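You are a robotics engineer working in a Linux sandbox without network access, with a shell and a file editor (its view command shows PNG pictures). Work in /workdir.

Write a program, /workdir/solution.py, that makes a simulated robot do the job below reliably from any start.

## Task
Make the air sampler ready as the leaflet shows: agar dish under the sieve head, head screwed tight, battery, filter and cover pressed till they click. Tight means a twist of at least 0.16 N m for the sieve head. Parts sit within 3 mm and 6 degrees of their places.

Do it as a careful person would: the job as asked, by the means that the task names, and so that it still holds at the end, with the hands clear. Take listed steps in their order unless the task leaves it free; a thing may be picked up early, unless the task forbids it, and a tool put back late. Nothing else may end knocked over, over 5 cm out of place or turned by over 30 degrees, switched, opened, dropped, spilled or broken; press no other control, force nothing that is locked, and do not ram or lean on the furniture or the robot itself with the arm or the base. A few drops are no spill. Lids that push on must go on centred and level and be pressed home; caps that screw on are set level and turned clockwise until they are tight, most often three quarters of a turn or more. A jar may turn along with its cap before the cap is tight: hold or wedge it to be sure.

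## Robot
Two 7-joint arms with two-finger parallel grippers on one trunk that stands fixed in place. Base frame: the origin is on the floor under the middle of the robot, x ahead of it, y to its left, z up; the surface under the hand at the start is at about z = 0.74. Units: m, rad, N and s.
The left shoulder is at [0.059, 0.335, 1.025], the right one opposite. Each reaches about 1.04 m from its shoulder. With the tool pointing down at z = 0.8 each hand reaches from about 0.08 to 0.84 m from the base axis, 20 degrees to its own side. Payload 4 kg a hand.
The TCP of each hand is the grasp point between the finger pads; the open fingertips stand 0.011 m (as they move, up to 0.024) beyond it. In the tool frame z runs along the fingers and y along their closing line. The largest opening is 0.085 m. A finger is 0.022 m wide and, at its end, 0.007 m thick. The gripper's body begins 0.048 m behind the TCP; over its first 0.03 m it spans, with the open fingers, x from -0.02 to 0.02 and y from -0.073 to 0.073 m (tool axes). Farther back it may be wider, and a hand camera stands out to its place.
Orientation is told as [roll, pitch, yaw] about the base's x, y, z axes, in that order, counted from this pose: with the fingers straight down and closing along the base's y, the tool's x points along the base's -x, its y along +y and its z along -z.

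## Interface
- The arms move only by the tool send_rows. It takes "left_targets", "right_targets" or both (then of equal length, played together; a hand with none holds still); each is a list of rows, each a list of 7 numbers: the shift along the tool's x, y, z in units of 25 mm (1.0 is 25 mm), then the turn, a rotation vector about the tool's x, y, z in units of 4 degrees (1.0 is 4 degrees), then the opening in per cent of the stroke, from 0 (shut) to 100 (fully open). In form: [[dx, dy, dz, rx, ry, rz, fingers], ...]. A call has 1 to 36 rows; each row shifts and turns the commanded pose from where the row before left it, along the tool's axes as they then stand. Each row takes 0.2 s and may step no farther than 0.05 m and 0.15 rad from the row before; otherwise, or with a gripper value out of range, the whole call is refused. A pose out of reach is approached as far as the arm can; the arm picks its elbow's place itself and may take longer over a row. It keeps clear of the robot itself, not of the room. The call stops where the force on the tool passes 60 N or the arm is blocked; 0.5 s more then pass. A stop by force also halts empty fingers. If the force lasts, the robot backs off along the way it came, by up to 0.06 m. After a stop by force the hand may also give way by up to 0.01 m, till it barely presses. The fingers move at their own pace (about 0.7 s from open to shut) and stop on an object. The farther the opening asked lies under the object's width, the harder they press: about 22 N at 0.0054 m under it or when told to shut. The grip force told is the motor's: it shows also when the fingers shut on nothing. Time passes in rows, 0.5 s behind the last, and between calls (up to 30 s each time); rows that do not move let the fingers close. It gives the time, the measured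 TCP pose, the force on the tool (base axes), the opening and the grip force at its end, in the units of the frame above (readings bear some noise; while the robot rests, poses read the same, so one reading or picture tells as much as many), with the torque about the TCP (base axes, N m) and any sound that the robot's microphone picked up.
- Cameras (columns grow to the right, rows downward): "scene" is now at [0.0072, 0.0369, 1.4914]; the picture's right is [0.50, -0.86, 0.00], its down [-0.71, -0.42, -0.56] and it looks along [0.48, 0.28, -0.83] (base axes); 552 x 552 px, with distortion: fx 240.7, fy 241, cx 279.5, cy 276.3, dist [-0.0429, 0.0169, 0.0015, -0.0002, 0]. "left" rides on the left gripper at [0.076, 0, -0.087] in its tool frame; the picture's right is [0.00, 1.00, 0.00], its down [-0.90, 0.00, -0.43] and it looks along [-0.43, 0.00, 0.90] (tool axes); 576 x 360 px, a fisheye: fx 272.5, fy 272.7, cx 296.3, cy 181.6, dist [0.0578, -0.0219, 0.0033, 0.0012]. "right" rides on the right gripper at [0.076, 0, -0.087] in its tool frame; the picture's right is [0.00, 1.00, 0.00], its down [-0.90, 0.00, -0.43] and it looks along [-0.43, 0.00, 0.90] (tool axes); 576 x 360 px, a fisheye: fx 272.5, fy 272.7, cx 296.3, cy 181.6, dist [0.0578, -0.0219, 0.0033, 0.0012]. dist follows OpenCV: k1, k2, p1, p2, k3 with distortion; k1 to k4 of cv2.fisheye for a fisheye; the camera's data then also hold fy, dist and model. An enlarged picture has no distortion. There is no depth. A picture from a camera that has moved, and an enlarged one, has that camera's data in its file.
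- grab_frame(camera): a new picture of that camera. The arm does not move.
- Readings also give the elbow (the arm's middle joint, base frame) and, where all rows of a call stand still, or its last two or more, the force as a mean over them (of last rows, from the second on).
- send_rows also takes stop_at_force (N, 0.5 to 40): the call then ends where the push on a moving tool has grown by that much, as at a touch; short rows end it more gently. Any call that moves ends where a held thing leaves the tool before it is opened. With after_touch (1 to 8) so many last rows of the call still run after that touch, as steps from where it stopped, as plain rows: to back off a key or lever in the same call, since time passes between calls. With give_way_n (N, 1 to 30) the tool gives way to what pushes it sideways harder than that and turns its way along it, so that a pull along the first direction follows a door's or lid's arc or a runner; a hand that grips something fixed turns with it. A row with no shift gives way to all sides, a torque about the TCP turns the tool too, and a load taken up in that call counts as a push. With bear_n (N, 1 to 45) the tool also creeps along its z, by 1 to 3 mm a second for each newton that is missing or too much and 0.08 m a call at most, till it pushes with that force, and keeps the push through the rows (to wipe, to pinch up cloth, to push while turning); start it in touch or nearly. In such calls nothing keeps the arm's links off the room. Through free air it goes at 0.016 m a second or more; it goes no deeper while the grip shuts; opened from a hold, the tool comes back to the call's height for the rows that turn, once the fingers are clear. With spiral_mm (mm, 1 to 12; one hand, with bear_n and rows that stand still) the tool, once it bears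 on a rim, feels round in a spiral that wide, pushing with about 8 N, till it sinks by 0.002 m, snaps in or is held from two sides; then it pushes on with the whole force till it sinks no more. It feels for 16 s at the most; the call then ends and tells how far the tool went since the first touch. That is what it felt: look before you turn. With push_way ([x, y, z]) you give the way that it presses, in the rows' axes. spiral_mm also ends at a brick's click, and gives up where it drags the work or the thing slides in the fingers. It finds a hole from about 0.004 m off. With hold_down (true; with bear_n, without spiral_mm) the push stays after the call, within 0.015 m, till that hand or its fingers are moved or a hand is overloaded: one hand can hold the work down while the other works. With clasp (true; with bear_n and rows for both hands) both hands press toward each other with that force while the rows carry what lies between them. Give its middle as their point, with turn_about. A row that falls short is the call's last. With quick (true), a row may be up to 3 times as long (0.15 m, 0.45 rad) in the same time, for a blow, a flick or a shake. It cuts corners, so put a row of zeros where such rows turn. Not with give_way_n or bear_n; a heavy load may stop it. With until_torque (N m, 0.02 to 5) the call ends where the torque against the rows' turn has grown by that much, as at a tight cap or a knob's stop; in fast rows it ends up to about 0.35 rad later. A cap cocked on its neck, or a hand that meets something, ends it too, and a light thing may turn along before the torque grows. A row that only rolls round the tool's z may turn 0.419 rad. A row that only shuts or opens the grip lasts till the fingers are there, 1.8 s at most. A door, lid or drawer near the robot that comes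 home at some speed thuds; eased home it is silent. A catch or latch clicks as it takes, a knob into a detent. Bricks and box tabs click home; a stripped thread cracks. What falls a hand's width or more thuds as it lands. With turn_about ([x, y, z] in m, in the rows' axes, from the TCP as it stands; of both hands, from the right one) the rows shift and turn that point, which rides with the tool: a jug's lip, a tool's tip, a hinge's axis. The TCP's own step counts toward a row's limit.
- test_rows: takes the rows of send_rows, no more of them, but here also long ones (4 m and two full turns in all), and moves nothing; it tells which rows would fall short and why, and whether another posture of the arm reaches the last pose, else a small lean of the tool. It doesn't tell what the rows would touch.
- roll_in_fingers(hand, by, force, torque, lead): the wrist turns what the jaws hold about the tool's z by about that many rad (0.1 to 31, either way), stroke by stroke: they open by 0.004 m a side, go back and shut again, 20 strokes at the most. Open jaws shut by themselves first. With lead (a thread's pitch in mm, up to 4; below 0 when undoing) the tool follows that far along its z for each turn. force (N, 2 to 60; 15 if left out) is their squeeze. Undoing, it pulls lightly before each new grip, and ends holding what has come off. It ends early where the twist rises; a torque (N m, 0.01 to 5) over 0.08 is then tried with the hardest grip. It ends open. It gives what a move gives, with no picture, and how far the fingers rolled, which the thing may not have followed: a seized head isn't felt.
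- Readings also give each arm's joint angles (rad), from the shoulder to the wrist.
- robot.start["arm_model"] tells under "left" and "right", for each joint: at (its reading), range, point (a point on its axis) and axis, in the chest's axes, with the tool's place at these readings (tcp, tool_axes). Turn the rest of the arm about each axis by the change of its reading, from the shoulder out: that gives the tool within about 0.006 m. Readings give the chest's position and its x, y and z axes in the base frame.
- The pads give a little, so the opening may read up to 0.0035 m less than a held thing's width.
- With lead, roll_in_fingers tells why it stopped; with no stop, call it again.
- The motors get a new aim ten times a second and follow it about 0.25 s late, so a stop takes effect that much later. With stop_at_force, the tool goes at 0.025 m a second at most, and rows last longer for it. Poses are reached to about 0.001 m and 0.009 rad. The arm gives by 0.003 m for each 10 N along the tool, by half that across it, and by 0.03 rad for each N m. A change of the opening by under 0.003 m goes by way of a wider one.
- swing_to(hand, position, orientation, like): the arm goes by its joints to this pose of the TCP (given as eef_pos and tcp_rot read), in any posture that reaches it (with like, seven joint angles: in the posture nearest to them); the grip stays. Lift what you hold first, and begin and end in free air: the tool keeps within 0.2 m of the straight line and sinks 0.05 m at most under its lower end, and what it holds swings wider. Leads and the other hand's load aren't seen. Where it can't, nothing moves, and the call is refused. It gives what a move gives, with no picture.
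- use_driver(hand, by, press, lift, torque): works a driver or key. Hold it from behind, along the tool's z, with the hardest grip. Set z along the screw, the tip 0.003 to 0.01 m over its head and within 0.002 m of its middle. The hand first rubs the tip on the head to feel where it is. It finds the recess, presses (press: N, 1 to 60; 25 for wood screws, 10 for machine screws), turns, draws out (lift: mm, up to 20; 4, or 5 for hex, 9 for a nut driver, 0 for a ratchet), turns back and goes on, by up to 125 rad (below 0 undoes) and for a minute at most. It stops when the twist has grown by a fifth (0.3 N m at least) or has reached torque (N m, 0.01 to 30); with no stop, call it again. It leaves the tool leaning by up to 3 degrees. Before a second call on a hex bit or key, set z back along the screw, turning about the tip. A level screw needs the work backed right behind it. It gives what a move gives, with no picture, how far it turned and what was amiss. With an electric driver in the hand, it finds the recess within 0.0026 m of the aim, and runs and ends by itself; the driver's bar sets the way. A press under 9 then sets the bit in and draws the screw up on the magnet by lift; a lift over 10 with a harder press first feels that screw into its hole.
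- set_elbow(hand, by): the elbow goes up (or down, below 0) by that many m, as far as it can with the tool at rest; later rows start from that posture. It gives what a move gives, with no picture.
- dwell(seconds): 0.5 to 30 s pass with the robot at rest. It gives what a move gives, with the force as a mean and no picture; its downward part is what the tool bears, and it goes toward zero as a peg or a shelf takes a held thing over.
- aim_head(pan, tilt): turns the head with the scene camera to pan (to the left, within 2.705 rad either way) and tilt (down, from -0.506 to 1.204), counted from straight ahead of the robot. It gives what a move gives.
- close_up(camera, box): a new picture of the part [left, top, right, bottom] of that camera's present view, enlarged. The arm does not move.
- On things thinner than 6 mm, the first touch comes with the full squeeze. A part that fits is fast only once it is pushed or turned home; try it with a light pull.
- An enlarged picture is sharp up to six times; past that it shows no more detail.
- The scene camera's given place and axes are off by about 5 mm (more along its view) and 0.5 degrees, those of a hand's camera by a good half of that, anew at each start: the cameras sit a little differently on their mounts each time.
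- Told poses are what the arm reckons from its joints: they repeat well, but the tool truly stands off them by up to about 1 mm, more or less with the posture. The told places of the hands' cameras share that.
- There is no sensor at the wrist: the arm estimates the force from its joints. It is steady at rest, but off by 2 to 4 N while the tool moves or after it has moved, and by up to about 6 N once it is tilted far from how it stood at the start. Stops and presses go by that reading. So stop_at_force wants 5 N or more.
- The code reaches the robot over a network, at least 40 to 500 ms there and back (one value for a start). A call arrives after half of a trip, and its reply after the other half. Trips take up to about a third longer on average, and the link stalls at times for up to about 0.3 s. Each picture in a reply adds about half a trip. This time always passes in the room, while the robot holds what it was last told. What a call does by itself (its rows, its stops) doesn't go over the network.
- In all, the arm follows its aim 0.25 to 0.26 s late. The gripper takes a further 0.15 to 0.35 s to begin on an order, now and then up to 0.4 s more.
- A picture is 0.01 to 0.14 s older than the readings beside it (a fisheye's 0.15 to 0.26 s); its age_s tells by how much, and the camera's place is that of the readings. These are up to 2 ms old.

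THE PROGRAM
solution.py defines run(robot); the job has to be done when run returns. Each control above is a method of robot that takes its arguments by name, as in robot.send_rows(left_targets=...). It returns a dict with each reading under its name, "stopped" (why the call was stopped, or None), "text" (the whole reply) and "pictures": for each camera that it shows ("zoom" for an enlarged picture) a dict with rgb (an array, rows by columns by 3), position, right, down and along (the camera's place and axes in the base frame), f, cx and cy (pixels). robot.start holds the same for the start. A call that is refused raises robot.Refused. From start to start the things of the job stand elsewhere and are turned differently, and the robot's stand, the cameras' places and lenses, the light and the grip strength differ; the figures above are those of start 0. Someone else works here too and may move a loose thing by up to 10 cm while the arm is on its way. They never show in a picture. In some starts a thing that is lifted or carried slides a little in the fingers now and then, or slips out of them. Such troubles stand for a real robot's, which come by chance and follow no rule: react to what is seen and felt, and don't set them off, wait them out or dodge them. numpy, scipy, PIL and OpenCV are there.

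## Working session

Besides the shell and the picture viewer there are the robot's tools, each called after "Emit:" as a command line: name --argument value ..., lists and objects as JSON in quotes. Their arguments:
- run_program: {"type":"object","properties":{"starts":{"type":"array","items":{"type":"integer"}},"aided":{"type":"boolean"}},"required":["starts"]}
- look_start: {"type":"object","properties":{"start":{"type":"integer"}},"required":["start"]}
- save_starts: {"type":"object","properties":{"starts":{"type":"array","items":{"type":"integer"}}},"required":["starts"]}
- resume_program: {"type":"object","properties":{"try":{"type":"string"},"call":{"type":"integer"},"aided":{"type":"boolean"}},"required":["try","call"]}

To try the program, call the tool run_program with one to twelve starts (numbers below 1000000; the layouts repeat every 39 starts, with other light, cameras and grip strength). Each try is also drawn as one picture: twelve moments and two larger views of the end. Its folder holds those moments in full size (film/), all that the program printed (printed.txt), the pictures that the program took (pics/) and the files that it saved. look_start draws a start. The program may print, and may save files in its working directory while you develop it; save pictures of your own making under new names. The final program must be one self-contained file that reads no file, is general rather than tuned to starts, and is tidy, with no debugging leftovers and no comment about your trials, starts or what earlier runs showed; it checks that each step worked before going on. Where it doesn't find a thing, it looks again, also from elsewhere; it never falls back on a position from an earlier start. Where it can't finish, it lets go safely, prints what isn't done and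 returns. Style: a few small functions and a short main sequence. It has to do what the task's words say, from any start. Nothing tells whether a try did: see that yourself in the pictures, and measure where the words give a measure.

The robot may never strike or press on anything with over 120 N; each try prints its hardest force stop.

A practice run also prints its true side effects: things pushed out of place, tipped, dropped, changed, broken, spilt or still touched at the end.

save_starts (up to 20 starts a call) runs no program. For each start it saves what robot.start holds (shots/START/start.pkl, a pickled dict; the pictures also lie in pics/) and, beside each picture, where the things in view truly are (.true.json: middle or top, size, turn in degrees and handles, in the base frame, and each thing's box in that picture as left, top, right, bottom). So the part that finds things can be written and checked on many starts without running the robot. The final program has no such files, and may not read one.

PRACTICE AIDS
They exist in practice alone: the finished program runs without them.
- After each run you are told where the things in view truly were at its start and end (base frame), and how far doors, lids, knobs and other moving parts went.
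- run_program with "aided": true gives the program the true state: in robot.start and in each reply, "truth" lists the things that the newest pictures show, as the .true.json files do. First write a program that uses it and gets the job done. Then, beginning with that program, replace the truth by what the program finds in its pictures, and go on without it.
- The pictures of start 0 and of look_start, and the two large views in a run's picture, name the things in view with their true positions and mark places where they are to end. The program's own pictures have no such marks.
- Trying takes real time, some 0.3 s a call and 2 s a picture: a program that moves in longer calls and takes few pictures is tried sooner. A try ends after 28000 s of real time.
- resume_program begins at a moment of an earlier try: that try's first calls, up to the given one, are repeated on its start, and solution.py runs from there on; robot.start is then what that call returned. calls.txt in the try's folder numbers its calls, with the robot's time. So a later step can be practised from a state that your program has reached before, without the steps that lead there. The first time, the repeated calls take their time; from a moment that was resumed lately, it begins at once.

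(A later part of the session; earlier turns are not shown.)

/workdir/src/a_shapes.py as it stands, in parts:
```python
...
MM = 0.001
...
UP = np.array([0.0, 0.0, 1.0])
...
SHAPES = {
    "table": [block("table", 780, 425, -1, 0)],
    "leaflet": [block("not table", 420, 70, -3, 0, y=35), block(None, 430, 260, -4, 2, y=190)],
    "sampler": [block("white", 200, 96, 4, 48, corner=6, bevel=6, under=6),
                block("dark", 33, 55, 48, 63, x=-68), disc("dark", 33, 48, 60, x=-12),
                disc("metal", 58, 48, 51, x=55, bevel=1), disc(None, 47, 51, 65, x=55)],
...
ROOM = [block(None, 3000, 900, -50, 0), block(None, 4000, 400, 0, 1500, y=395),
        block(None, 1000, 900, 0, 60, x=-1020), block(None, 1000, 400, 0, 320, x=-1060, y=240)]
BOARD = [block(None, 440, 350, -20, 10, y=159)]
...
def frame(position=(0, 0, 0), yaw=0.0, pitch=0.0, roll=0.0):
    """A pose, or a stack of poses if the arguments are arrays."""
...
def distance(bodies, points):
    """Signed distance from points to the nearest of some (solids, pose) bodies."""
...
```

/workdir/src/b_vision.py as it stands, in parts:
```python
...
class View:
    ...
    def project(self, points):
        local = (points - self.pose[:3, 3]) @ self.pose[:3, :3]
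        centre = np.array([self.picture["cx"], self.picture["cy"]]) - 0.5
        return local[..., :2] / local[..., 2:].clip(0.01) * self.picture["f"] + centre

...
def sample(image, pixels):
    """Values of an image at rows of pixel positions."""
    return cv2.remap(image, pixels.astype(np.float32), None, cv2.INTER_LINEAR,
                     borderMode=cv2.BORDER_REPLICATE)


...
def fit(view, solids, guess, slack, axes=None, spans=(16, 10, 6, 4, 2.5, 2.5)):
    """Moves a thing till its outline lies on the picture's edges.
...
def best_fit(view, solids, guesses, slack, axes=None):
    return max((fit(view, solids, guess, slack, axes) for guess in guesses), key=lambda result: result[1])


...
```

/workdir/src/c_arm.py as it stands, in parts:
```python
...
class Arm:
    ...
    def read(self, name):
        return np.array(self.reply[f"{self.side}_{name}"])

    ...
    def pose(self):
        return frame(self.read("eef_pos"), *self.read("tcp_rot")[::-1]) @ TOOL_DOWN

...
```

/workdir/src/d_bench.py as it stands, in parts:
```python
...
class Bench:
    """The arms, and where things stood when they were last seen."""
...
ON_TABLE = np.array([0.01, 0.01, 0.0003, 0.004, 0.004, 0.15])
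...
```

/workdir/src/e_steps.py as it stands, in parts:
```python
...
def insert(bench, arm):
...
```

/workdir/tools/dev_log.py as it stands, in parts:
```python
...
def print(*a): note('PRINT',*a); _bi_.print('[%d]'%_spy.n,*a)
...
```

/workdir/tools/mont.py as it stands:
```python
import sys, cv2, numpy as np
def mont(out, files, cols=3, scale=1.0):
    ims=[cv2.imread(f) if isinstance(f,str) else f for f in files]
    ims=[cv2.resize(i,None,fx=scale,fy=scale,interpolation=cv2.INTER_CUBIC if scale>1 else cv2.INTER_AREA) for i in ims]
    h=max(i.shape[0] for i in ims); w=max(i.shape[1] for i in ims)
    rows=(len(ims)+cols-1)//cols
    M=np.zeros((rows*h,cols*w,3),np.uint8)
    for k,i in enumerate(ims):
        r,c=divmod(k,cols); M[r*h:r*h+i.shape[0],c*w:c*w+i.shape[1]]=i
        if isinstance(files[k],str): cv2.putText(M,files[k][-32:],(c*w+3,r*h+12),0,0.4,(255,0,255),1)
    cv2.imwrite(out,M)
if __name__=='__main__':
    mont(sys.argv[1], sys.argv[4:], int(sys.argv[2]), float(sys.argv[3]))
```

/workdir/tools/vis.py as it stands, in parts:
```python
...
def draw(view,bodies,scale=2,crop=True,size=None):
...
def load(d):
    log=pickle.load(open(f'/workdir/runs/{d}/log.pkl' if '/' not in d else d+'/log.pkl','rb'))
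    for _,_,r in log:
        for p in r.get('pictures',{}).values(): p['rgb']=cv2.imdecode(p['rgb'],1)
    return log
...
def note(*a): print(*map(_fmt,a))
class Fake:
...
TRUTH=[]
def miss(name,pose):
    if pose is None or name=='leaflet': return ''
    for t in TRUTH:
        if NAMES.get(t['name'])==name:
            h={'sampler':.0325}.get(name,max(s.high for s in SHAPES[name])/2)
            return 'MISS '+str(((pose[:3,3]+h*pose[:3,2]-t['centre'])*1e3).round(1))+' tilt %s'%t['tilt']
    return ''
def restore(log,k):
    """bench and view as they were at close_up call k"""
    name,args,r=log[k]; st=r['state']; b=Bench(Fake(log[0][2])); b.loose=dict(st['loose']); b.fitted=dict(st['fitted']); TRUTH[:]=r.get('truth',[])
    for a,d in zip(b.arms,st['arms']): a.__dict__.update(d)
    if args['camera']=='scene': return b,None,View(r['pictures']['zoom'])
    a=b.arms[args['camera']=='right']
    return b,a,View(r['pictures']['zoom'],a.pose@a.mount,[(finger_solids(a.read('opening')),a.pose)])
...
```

```bash
cd /workdir/tools && cat > ../tmp/q.py <<'EOF'
import sys; sys.path.insert(0,'/workdir/tools')
from vis import *
for s,a,b,side in ((3,88,182,'left'),(10,162,177,'left'),(7,149,164,'left'),(8,129,143,'right'),(9,123,137,'left'),(11,135,149,'left')):
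    log=load(f'012_start{s}'); print('==',s)
    for k in range(a,b):
        if s==3 and 93<k<120: continue
        n,args,r=log[k]
        t=[(t['yaw'],t['foot_top_z'][0]) for t in r.get('truth',[]) if 'head' in t['name']]
        if side+'_moment' in r: print(k,len(args.get(side+'_targets',[])),'mz',r[side+'_moment'][2],'o',r[side+'_opening'],'yaw %.1f'%np.degrees(r[side+'_tcp_rot'][2]),t,list(r['pictures']))
        else: print(k,n,t)
EOF
python3 ../tmp/q.py | cut -c1-100
```

```text
== 3
88 close_up [(138.0, 0.801)]
89 5 mz 0.07 o 0.0624 yaw -151.8 [(138.0, 0.801)] []
90 1 mz 0.08 o 0.0548 yaw -151.8 [(138.0, 0.801)] []
91 15 mz 0.14 o 0.0548 yaw 88.1 [(18.0, 0.8)] []
92 1 mz 0.09 o 0.062 yaw 87.9 [(17.0, 0.8)] []
93 15 mz 0.03 o 0.062 yaw -151.8 [(17.0, 0.8)] []
120 1 mz 0.12 o 0.0624 yaw 88.0 [(-104.0, 0.793)] []
121 15 mz 0.13 o 0.0624 yaw -151.8 [(-104.0, 0.793)] []
122 1 mz -0.01 o 0.0548 yaw -151.9 [(-104.0, 0.793)] []
123 15 mz -0.18 o 0.0548 yaw 96.0 [(144.0, 0.792)] []
124 1 mz 0.02 o 0.062 yaw 96.6 [(144.0, 0.792)] []
125 14 mz 0.07 o 0.062 yaw -151.7 [(144.0, 0.792)] []
126 1 mz 0.05 o 0.0548 yaw -151.7 [(144.0, 0.792)] []
127 2 mz 0.35 o 0.054 yaw -160.8 [(142.0, 0.792)] []
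128 1 mz -0.05 o 0.0624 yaw -161.3 [(142.0, 0.792)] []
129 2 mz 0.09 o 0.0624 yaw -151.7 [(142.0, 0.792)] []
130 1 mz 0.15 o 0.0548 yaw -151.8 [(142.0, 0.792)] []
131 2 mz 0.2 o 0.0544 yaw -161.1 [(138.0, 0.792)] []
132 1 mz 0.11 o 0.0616 yaw -161.1 [(138.0, 0.792)] []
133 2 mz 0.12 o 0.0616 yaw -151.6 [(138.0, 0.792)] []
134 1 mz 0.11 o 0.0548 yaw -151.7 [(138.0, 0.792)] []
135 2 mz 0.07 o 0.0544 yaw -161.1 [(138.0, 0.792)] []
136 1 mz -0.02 o 0.0616 yaw -161.1 [(138.0, 0.792)] []
137 2 mz 0.06 o 0.0616 yaw -151.5 [(138.0, 0.792)] []
138 1 mz -0.02 o 0.0548 yaw -151.5 [(138.0, 0.792)] []
139 2 mz 0.01 o 0.0544 yaw -161.3 [(138.0, 0.792)] []
140 1 mz -0.01 o 0.0616 yaw -161.4 [(138.0, 0.792)] []
141 2 mz 0.02 o 0.0616 yaw -151.6 [(138.0, 0.792)] []
142 1 mz 0.02 o 0.0548 yaw -151.6 [(138.0, 0.792)] []
143 2 mz 0.09 o 0.0544 yaw -161.0 [(138.0, 0.792)] []
144 1 mz 0.01 o 0.062 yaw -161.5 [(138.0, 0.792)] []
145 2 mz 0.07 o 0.062 yaw -151.7 [(138.0, 0.792)] []
146 0 mz 0.09 o 0.062 yaw -151.8 [(138.0, 0.792)] []
147 1 mz 0.07 o 0.0676 yaw -151.8 [(138.0, 0.792)] []
148 4 mz -0.03 o 0.0676 yaw -151.8 [(138.0, 0.792)] []
149 0 mz 0.02 o 0.068 yaw -151.8 [(138.0, 0.792)] []
150 0 mz 0.04 o 0.068 yaw -151.8 [(138.0, 0.792)] []
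151 0 mz 0.06 o 0.068 yaw -151.8 [(138.0, 0.792)] []
152 1 mz 0.1 o 0.068 yaw -151.3 [(138.0, 0.792)] []
153 close_up [(138.0, 0.792)]
154 3 mz 0.16 o 0.062 yaw -151.8 [(138.0, 0.792)] []
155 close_up [(138.0, 0.792)]
156 5 mz 0.07 o 0.062 yaw -151.9 [(138.0, 0.792)] []
157 1 mz 0.05 o 0.0548 yaw -151.9 [(138.0, 0.792)] []
158 15 mz 0.03 o 0.0548 yaw -153.0 [(145.0, 0.792)] []
159 1 mz 0.09 o 0.062 yaw -153.0 [(145.0, 0.792)] []
160 1 mz 0.12 o 0.062 yaw -151.6 [(145.0, 0.792)] []
161 1 mz 0.11 o 0.0548 yaw -151.6 [(145.0, 0.792)] []
162 2 mz 0.38 o 0.054 yaw -160.7 [(142.0, 0.792)] []
163 1 mz 0.09 o 0.0624 yaw -161.2 [(142.0, 0.792)] []
164 2 mz 0.03 o 0.0624 yaw -151.5 [(142.0, 0.792)] []
165 1 mz 0.0 o 0.0548 yaw -151.6 [(142.0, 0.792)] []
166 2 mz 0.08 o 0.0544 yaw -161.0 [(138.0, 0.792)] []
167 1 mz 0.06 o 0.062 yaw -161.2 [(138.0, 0.792)] []
168 2 mz -0.02 o 0.0616 yaw -151.4 [(138.0, 0.792)] []
169 1 mz 0.0 o 0.0548 yaw -151.4 [(138.0, 0.792)] []
170 2 mz 0.19 o 0.0544 yaw -161.3 [(138.0, 0.792)] []
171 1 mz 0.13 o 0.0616 yaw -161.3 [(138.0, 0.792)] []
172 2 mz 0.01 o 0.0616 yaw -151.7 [(138.0, 0.792)] []
173 1 mz 0.04 o 0.0548 yaw -151.7 [(138.0, 0.792)] []
174 2 mz 0.1 o 0.0544 yaw -160.9 [(138.0, 0.792)] []
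175 1 mz -0.01 o 0.0616 yaw -161.2 [(138.0, 0.792)] []
176 2 mz 0.13 o 0.0616 yaw -151.3 [(138.0, 0.792)] []
177 1 mz 0.15 o 0.0548 yaw -151.4 [(138.0, 0.792)] []
178 2 mz 0.15 o 0.0544 yaw -161.1 [(138.0, 0.792)] []
179 1 mz -0.01 o 0.0616 yaw -161.1 [(138.0, 0.792)] []
180 2 mz 0.03 o 0.0616 yaw -151.6 [(138.0, 0.792)] []
181 0 mz 0.02 o 0.0616 yaw -151.7 [(138.0, 0.792)] []
== 10
162 15 mz 0.05 o 0.062 yaw -93.7 [(-31.0, 0.793)] []
163 1 mz 0.08 o 0.0548 yaw -93.8 [(-31.0, 0.793)] []
164 15 mz 0.04 o 0.0548 yaw 173.1 [(-124.0, 0.792)] []
165 1 mz 0.03 o 0.062 yaw 173.6 [(-124.0, 0.792)] []
166 12 mz 0.26 o 0.062 yaw -94.1 [(-124.0, 0.792)] []
167 1 mz 0.21 o 0.0544 yaw -94.3 [(-124.0, 0.792)] []
168 2 mz 0.43 o 0.0544 yaw -103.5 [(-133.0, 0.792)] []
169 1 mz 0.07 o 0.0628 yaw -103.4 [(-133.0, 0.792)] []
170 2 mz 0.13 o 0.0628 yaw -94.4 [(-133.0, 0.792)] []
171 1 mz 0.14 o 0.0544 yaw -94.5 [(-133.0, 0.792)] []
172 2 mz 1.28 o 0.0544 yaw -102.1 [(-134.0, 0.792)] []
173 1 mz -0.02 o 0.0624 yaw -104.2 [(-133.0, 0.792)] []
174 2 mz 0.23 o 0.0624 yaw -94.5 [(-133.0, 0.792)] []
175 4 mz 0.16 o 0.0624 yaw -94.6 [(-133.0, 0.792)] []
176 close_up [(-133.0, 0.792)]
== 7
149 15 mz 0.15 o 0.0619 yaw 151.4 [(117.0, 0.793)] []
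150 1 mz 0.14 o 0.054 yaw 151.4 [(117.0, 0.793)] []
151 15 mz 0.06 o 0.054 yaw 40.1 [(6.0, 0.792)] []
152 1 mz 0.28 o 0.0623 yaw 40.6 [(6.0, 0.792)] []
153 14 mz 0.26 o 0.0623 yaw 151.6 [(6.0, 0.792)] []
154 1 mz 0.24 o 0.054 yaw 151.5 [(6.0, 0.792)] []
155 2 mz 0.54 o 0.054 yaw 142.5 [(-3.0, 0.792)] []
156 1 mz 0.31 o 0.0623 yaw 141.7 [(-4.0, 0.792)] []
157 2 mz 0.36 o 0.0623 yaw 151.5 [(-4.0, 0.792)] []
158 1 mz 0.31 o 0.0547 yaw 151.4 [(-4.0, 0.792)] []
159 2 mz 0.81 o 0.054 yaw 142.6 [(-4.0, 0.792)] []
160 1 mz 0.28 o 0.0623 yaw 141.7 [(-4.0, 0.792)] []
161 2 mz 0.16 o 0.0623 yaw 151.6 [(-4.0, 0.792)] []
162 4 mz 0.22 o 0.0623 yaw 151.6 [(-4.0, 0.792)] []
163 close_up [(-4.0, 0.792)]
== 8
129 1 mz -0.03 o 0.0541 yaw -107.0 [(130.0, 0.793)] []
130 15 mz -0.02 o 0.0541 yaw 133.8 [(11.0, 0.792)] []
131 1 mz -0.05 o 0.0624 yaw 133.8 [(11.0, 0.792)] []
132 15 mz -0.09 o 0.0624 yaw -107.0 [(11.0, 0.792)] []
133 1 mz -0.18 o 0.0547 yaw -107.1 [(11.0, 0.792)] []
134 2 mz 0.55 o 0.0544 yaw -115.5 [(11.0, 0.792)] []
135 1 mz -0.06 o 0.0615 yaw -116.8 [(11.0, 0.792)] []
136 2 mz -0.13 o 0.0615 yaw -106.9 [(11.0, 0.792)] []
137 1 mz 0.02 o 0.0547 yaw -106.9 [(11.0, 0.792)] []
138 2 mz 0.44 o 0.0544 yaw -115.4 [(11.0, 0.792)] []
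139 1 mz -0.01 o 0.0615 yaw -117.0 [(11.0, 0.792)] []
140 2 mz -0.1 o 0.0615 yaw -107.1 [(11.0, 0.792)] []
141 4 mz -0.08 o 0.0615 yaw -107.2 [(11.0, 0.792)] []
142 close_up [(11.0, 0.792)]
== 9
123 1 mz 0.0 o 0.0548 yaw -113.3 [(-91.0, 0.793)] []
124 15 mz 0.01 o 0.0548 yaw 142.0 [(165.0, 0.792)] []
125 1 mz 0.19 o 0.062 yaw 142.6 [(165.0, 0.792)] []
126 14 mz 0.09 o 0.062 yaw -113.3 [(165.0, 0.792)] []
127 1 mz 0.03 o 0.0545 yaw -113.1 [(165.0, 0.792)] []
128 2 mz 0.25 o 0.054 yaw -122.6 [(157.0, 0.792)] []
129 1 mz -0.03 o 0.0624 yaw -123.1 [(157.0, 0.792)] []
130 2 mz -0.03 o 0.0624 yaw -113.3 [(157.0, 0.792)] []
131 1 mz -0.02 o 0.0548 yaw -113.4 [(157.0, 0.792)] []
132 2 mz 0.33 o 0.0548 yaw -122.4 [(151.0, 0.792)] []
133 1 mz -0.02 o 0.062 yaw -122.9 [(151.0, 0.792)] []
134 2 mz 0.01 o 0.062 yaw -113.0 [(151.0, 0.792)] []
135 4 mz -0.03 o 0.062 yaw -113.1 [(151.0, 0.792)] []
136 close_up [(151.0, 0.792)]
== 11
135 1 mz -0.14 o 0.0548 yaw 170.6 [(75.0, 0.793)] []
136 15 mz 0.02 o 0.0548 yaw 51.5 [(-44.0, 0.792)] []
137 1 mz 0.01 o 0.0614 yaw 51.5 [(-44.0, 0.792)] []
138 15 mz -0.22 o 0.0622 yaw 170.3 [(-44.0, 0.792)] []
139 1 mz -0.27 o 0.054 yaw 170.2 [(-44.0, 0.792)] []
140 2 mz 0.45 o 0.0548 yaw 161.4 [(-44.0, 0.792)] []
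141 1 mz 0.01 o 0.0622 yaw 160.3 [(-44.0, 0.792)] []
142 2 mz -0.11 o 0.0622 yaw 170.3 [(-44.0, 0.792)] []
143 1 mz -0.02 o 0.054 yaw 170.3 [(-44.0, 0.792)] []
144 2 mz 0.58 o 0.0548 yaw 161.5 [(-44.0, 0.792)] []
145 1 mz 0.01 o 0.0622 yaw 160.5 [(-44.0, 0.792)] []
146 2 mz -0.12 o 0.0622 yaw 170.3 [(-44.0, 0.792)] []
147 4 mz -0.14 o 0.0622 yaw 170.2 [(-44.0, 0.792)] []
148 close_up [(-44.0, 0.792)]
```

```bash
cd /workdir/tools && cat > ../tmp/q.py <<'EOF'
import sys; sys.path.insert(0,'/workdir/tools')
from vis import *
for d in ['011_start4','011_start6']+[f'012_start{s}' for s in (2,3,5,7,8,9,10,11)]:
    log=load(d)[:220]; st=[r['state'] for n,a,r in log if 'state' in r and 'leaflet' in r['state']['loose']][1]['loose']
    b=Bench(Fake(log[0][2])); out=[]
    for arm in b.arms:
        best=(9,)
        for k,(n,a,r) in enumerate(log):
            if arm.side+'_elbow' not in r or k<12: continue
            arm.reply=r; e=arm.read('elbow'); w=arm.pose[:3,3]-arm.links[2]*arm.pose[:3,2]
            pts=np.vstack([np.linspace(e,w,10)])
            dd=distance([(ROOM[1:2],st['table']),(BOARD,st['leaflet'])],pts)
            best=min(best,(round(dd.min(),3),k,int(dd.argmin()),round(dd[0],3),arm.read('joint angles')[2]))
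        out.append(best)
    print(d,out)
    for k,(n,a,r) in enumerate(log):
        if 'left the tool' in str(r.get('stopped')):
            side=[s for s in('left','right') if s+'_targets' in a][0]
            print('   slip',k,len(a[side+'_targets']),r['stopped'][:18],log[k-1][2][side+'_eef_pos'],r[side+'_eef_pos'],log[k-1][2]['time'],r['time'],r.get('heard'),r[side+'_opening'])
            for j in range(k-1,k+3):
                print('      ',j,[(t['name'],t['centre'],t['tilt']) for t,u in zip(log[j][2]['truth'],log[k-1][2]['truth']) if t['name'] in [x['name'] for x,y in zip(log[k+2][2]['truth'],log[k-1][2]['truth']) if x!=y]])
EOF
python3 ../tmp/q.py | cut -c1-220
```

```text
011_start4 [(np.float64(0.279), 40, 9, np.float64(0.538), np.float64(0.367)), (np.float64(0.124), 55, 9, np.float64(0.27), np.float64(-0.098))]
011_start6 [(np.float64(0.224), 63, 9, np.float64(0.531), np.float64(0.517)), (np.float64(0.072), 82, 9, np.float64(0.266), np.float64(0.093))]
012_start2 [(np.float64(0.169), 36, 9, np.float64(0.37), np.float64(0.017)), (np.float64(0.559), 14, 9, np.float64(0.651), np.float64(1.073))]
012_start3 [(np.float64(0.174), 51, 9, np.float64(0.374), np.float64(-0.398)), (np.float64(0.537), 14, 9, np.float64(0.642), np.float64(1.096))]
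012_start5 [(np.float64(0.178), 68, 9, np.float64(0.405), np.float64(-0.649)), (np.float64(0.611), 14, 9, np.float64(0.709), np.float64(1.122))]
   slip 74 6 stopped in row 6 ( [0.5186, 0.2329, 0.7752] [0.5178, 0.2321, 0.9042] 150.1 152.4 None 0.0455
       73 [('sieve head', [0.518, 0.234, 0.756], 0)]
       74 [('sieve head', [0.49, 0.219, 0.756], 0)]
       75 [('sieve head', [0.49, 0.219, 0.756], 0)]
       76 [('sieve head', [0.49, 0.219, 0.756], 0)]
012_start7 [(np.float64(0.26), 54, 9, np.float64(0.573), np.float64(-0.257)), (np.float64(0.184), 173, 0, np.float64(0.184), np.float64(1.646))]
   slip 26 5 stopped in row 5 ( [0.702, 0.0696, 0.786] [0.7014, 0.0694, 0.9052] 79.6 82.3 None 0.0365
       25 [('battery pack', [0.703, 0.068, 0.765], 0)]
       26 [('battery pack', [0.702, 0.067, 0.765], 0)]
       27 [('battery pack', [0.702, 0.067, 0.765], 0)]
       28 [('battery pack', [0.702, 0.067, 0.765], 0)]
012_start8 [(np.float64(0.25), 69, 9, np.float64(0.534), np.float64(0.433)), (np.float64(0.152), 75, 9, np.float64(0.37), np.float64(0.616))]
012_start9 [(np.float64(0.194), 91, 9, np.float64(0.445), np.float64(0.468)), (np.float64(0.164), 23, 9, np.float64(0.345), np.float64(-0.014))]
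012_start10 [(np.float64(0.253), 48, 9, np.float64(0.505), np.float64(-0.342)), (np.float64(0.152), 14, 9, np.float64(0.328), np.float64(0.204))]
012_start11 [(np.float64(0.108), 59, 9, np.float64(0.346), np.float64(-0.304)), (np.float64(0.53), 15, 9, np.float64(0.633), np.float64(1.094))]
   slip 156 10 stopped in row 7 ( [0.2668, 0.0796, 0.906] [0.3717, 0.185, 0.9048] 278.4 280.3 thud 0.01
       155 [('dust cover', [0.267, 0.079, 0.882], 0)]
       156 [('dust cover', [0.285, 0.118, 0.753], 0)]
       157 [('dust cover', [0.285, 0.118, 0.753], 0)]
       158 [('dust cover', [0.285, 0.118, 0.753], 0)]
```

```bash
cd /workdir/tools && cat > ../tmp/q.py <<'EOF'
import sys; sys.path.insert(0,'/workdir/tools')
from vis import *
log=load('011_start1'); ims=[]
b,a,v=restore(log,39); t=[t for t in TRUTH if 'battery' in t['name']][0]; print(t)
gs=[frame(t['centre'],y,np.pi/2)@frame(-.02535*UP) for y in np.radians([100,280,10,190])]
for g in gs:
    p,s=fit(v,SHAPES['battery'],g,ON_TABLE); note(p,s)
p,s=fit(v,SHAPES['battery'],gs[0],ON_TABLE)
def unroll(v,p,face):
    zs=np.arange(-3,54,.1)*MM; us=np.arange(-25,25,.1)*MM; Z,U=np.meshgrid(zs[::-1],us,indexing='ij')
    P=np.stack([face[0]+0*U if face[0] else U, face[1]+0*U if face[1] else U,Z],-1)
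    im=sample(v.rgb,v.project(P@p[:3,:3].T+p[:3,3])).astype(np.uint8)
    pr=im[:,220:280,0].mean(1); d=pr<(pr.max()+pr.min())/2; print(zs[::-1][np.nonzero(np.diff(d))[0]]*1e3)
    return im[...,::-1]
ims+=[v.picture['rgb'][...,::-1],unroll(v,p,(-.011,0))]
b,a,v=restore(log,19); p,s=fit(v,SHAPES['battery'],b.loose['battery'],ON_TABLE)
ims+=[unroll(v,p,(-.011,0))]
log=load('012_start2'); b,a,v=restore(log,45); t=[t for t in TRUTH if 'filter' in t['name']][0]
S=[s._replace(colour=s.colour or ('blue' if s.low==0 else None)) for s in SHAPES['filter']]
p,s=best_fit(v,S,[frame(t['centre'],y,np.pi/2)@frame(-.0245*UP) for y in np.radians(np.arange(0,360,15))],ON_TABLE); note(p,s,miss('filter',p))
ims+=[draw(v,[(S,p)],6)]
mont('/workdir/tmp/a.png',ims,4)
EOF
python3 ../tmp/q.py | cut -c1-220
```

```text
{'name': 'battery pack', 'centre': [0.364, 0.648, 0.751], 'size': [0.022, 0.044, 0.051], 'yaw': -170.0, 'tilt': 90, 'foot_top_z': [0.74, 0.762]}
<368.5 623.0 751.2 | 86.6 90.0 -13.4> 0.995
<359.7 673.0 751.2 | -70.5 89.9 9.5> 0.995
<342.6 641.2 751.0 | -167.0 90.0 -177.1> 0.667
<392.5 650.1 751.0 | 7.0 90.0 176.9> 0.667
[45.9 43.9 41.9 39.9 30.4 29.7 23.7 22.8  0.4]
[45.7 42.4 41.8 38.3 32.1]
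<421.2 576.3 756.0 | 165.7 90.0 -2.9> 0.944 MISS [-0.9 -0.8  0. ] tilt 90
```

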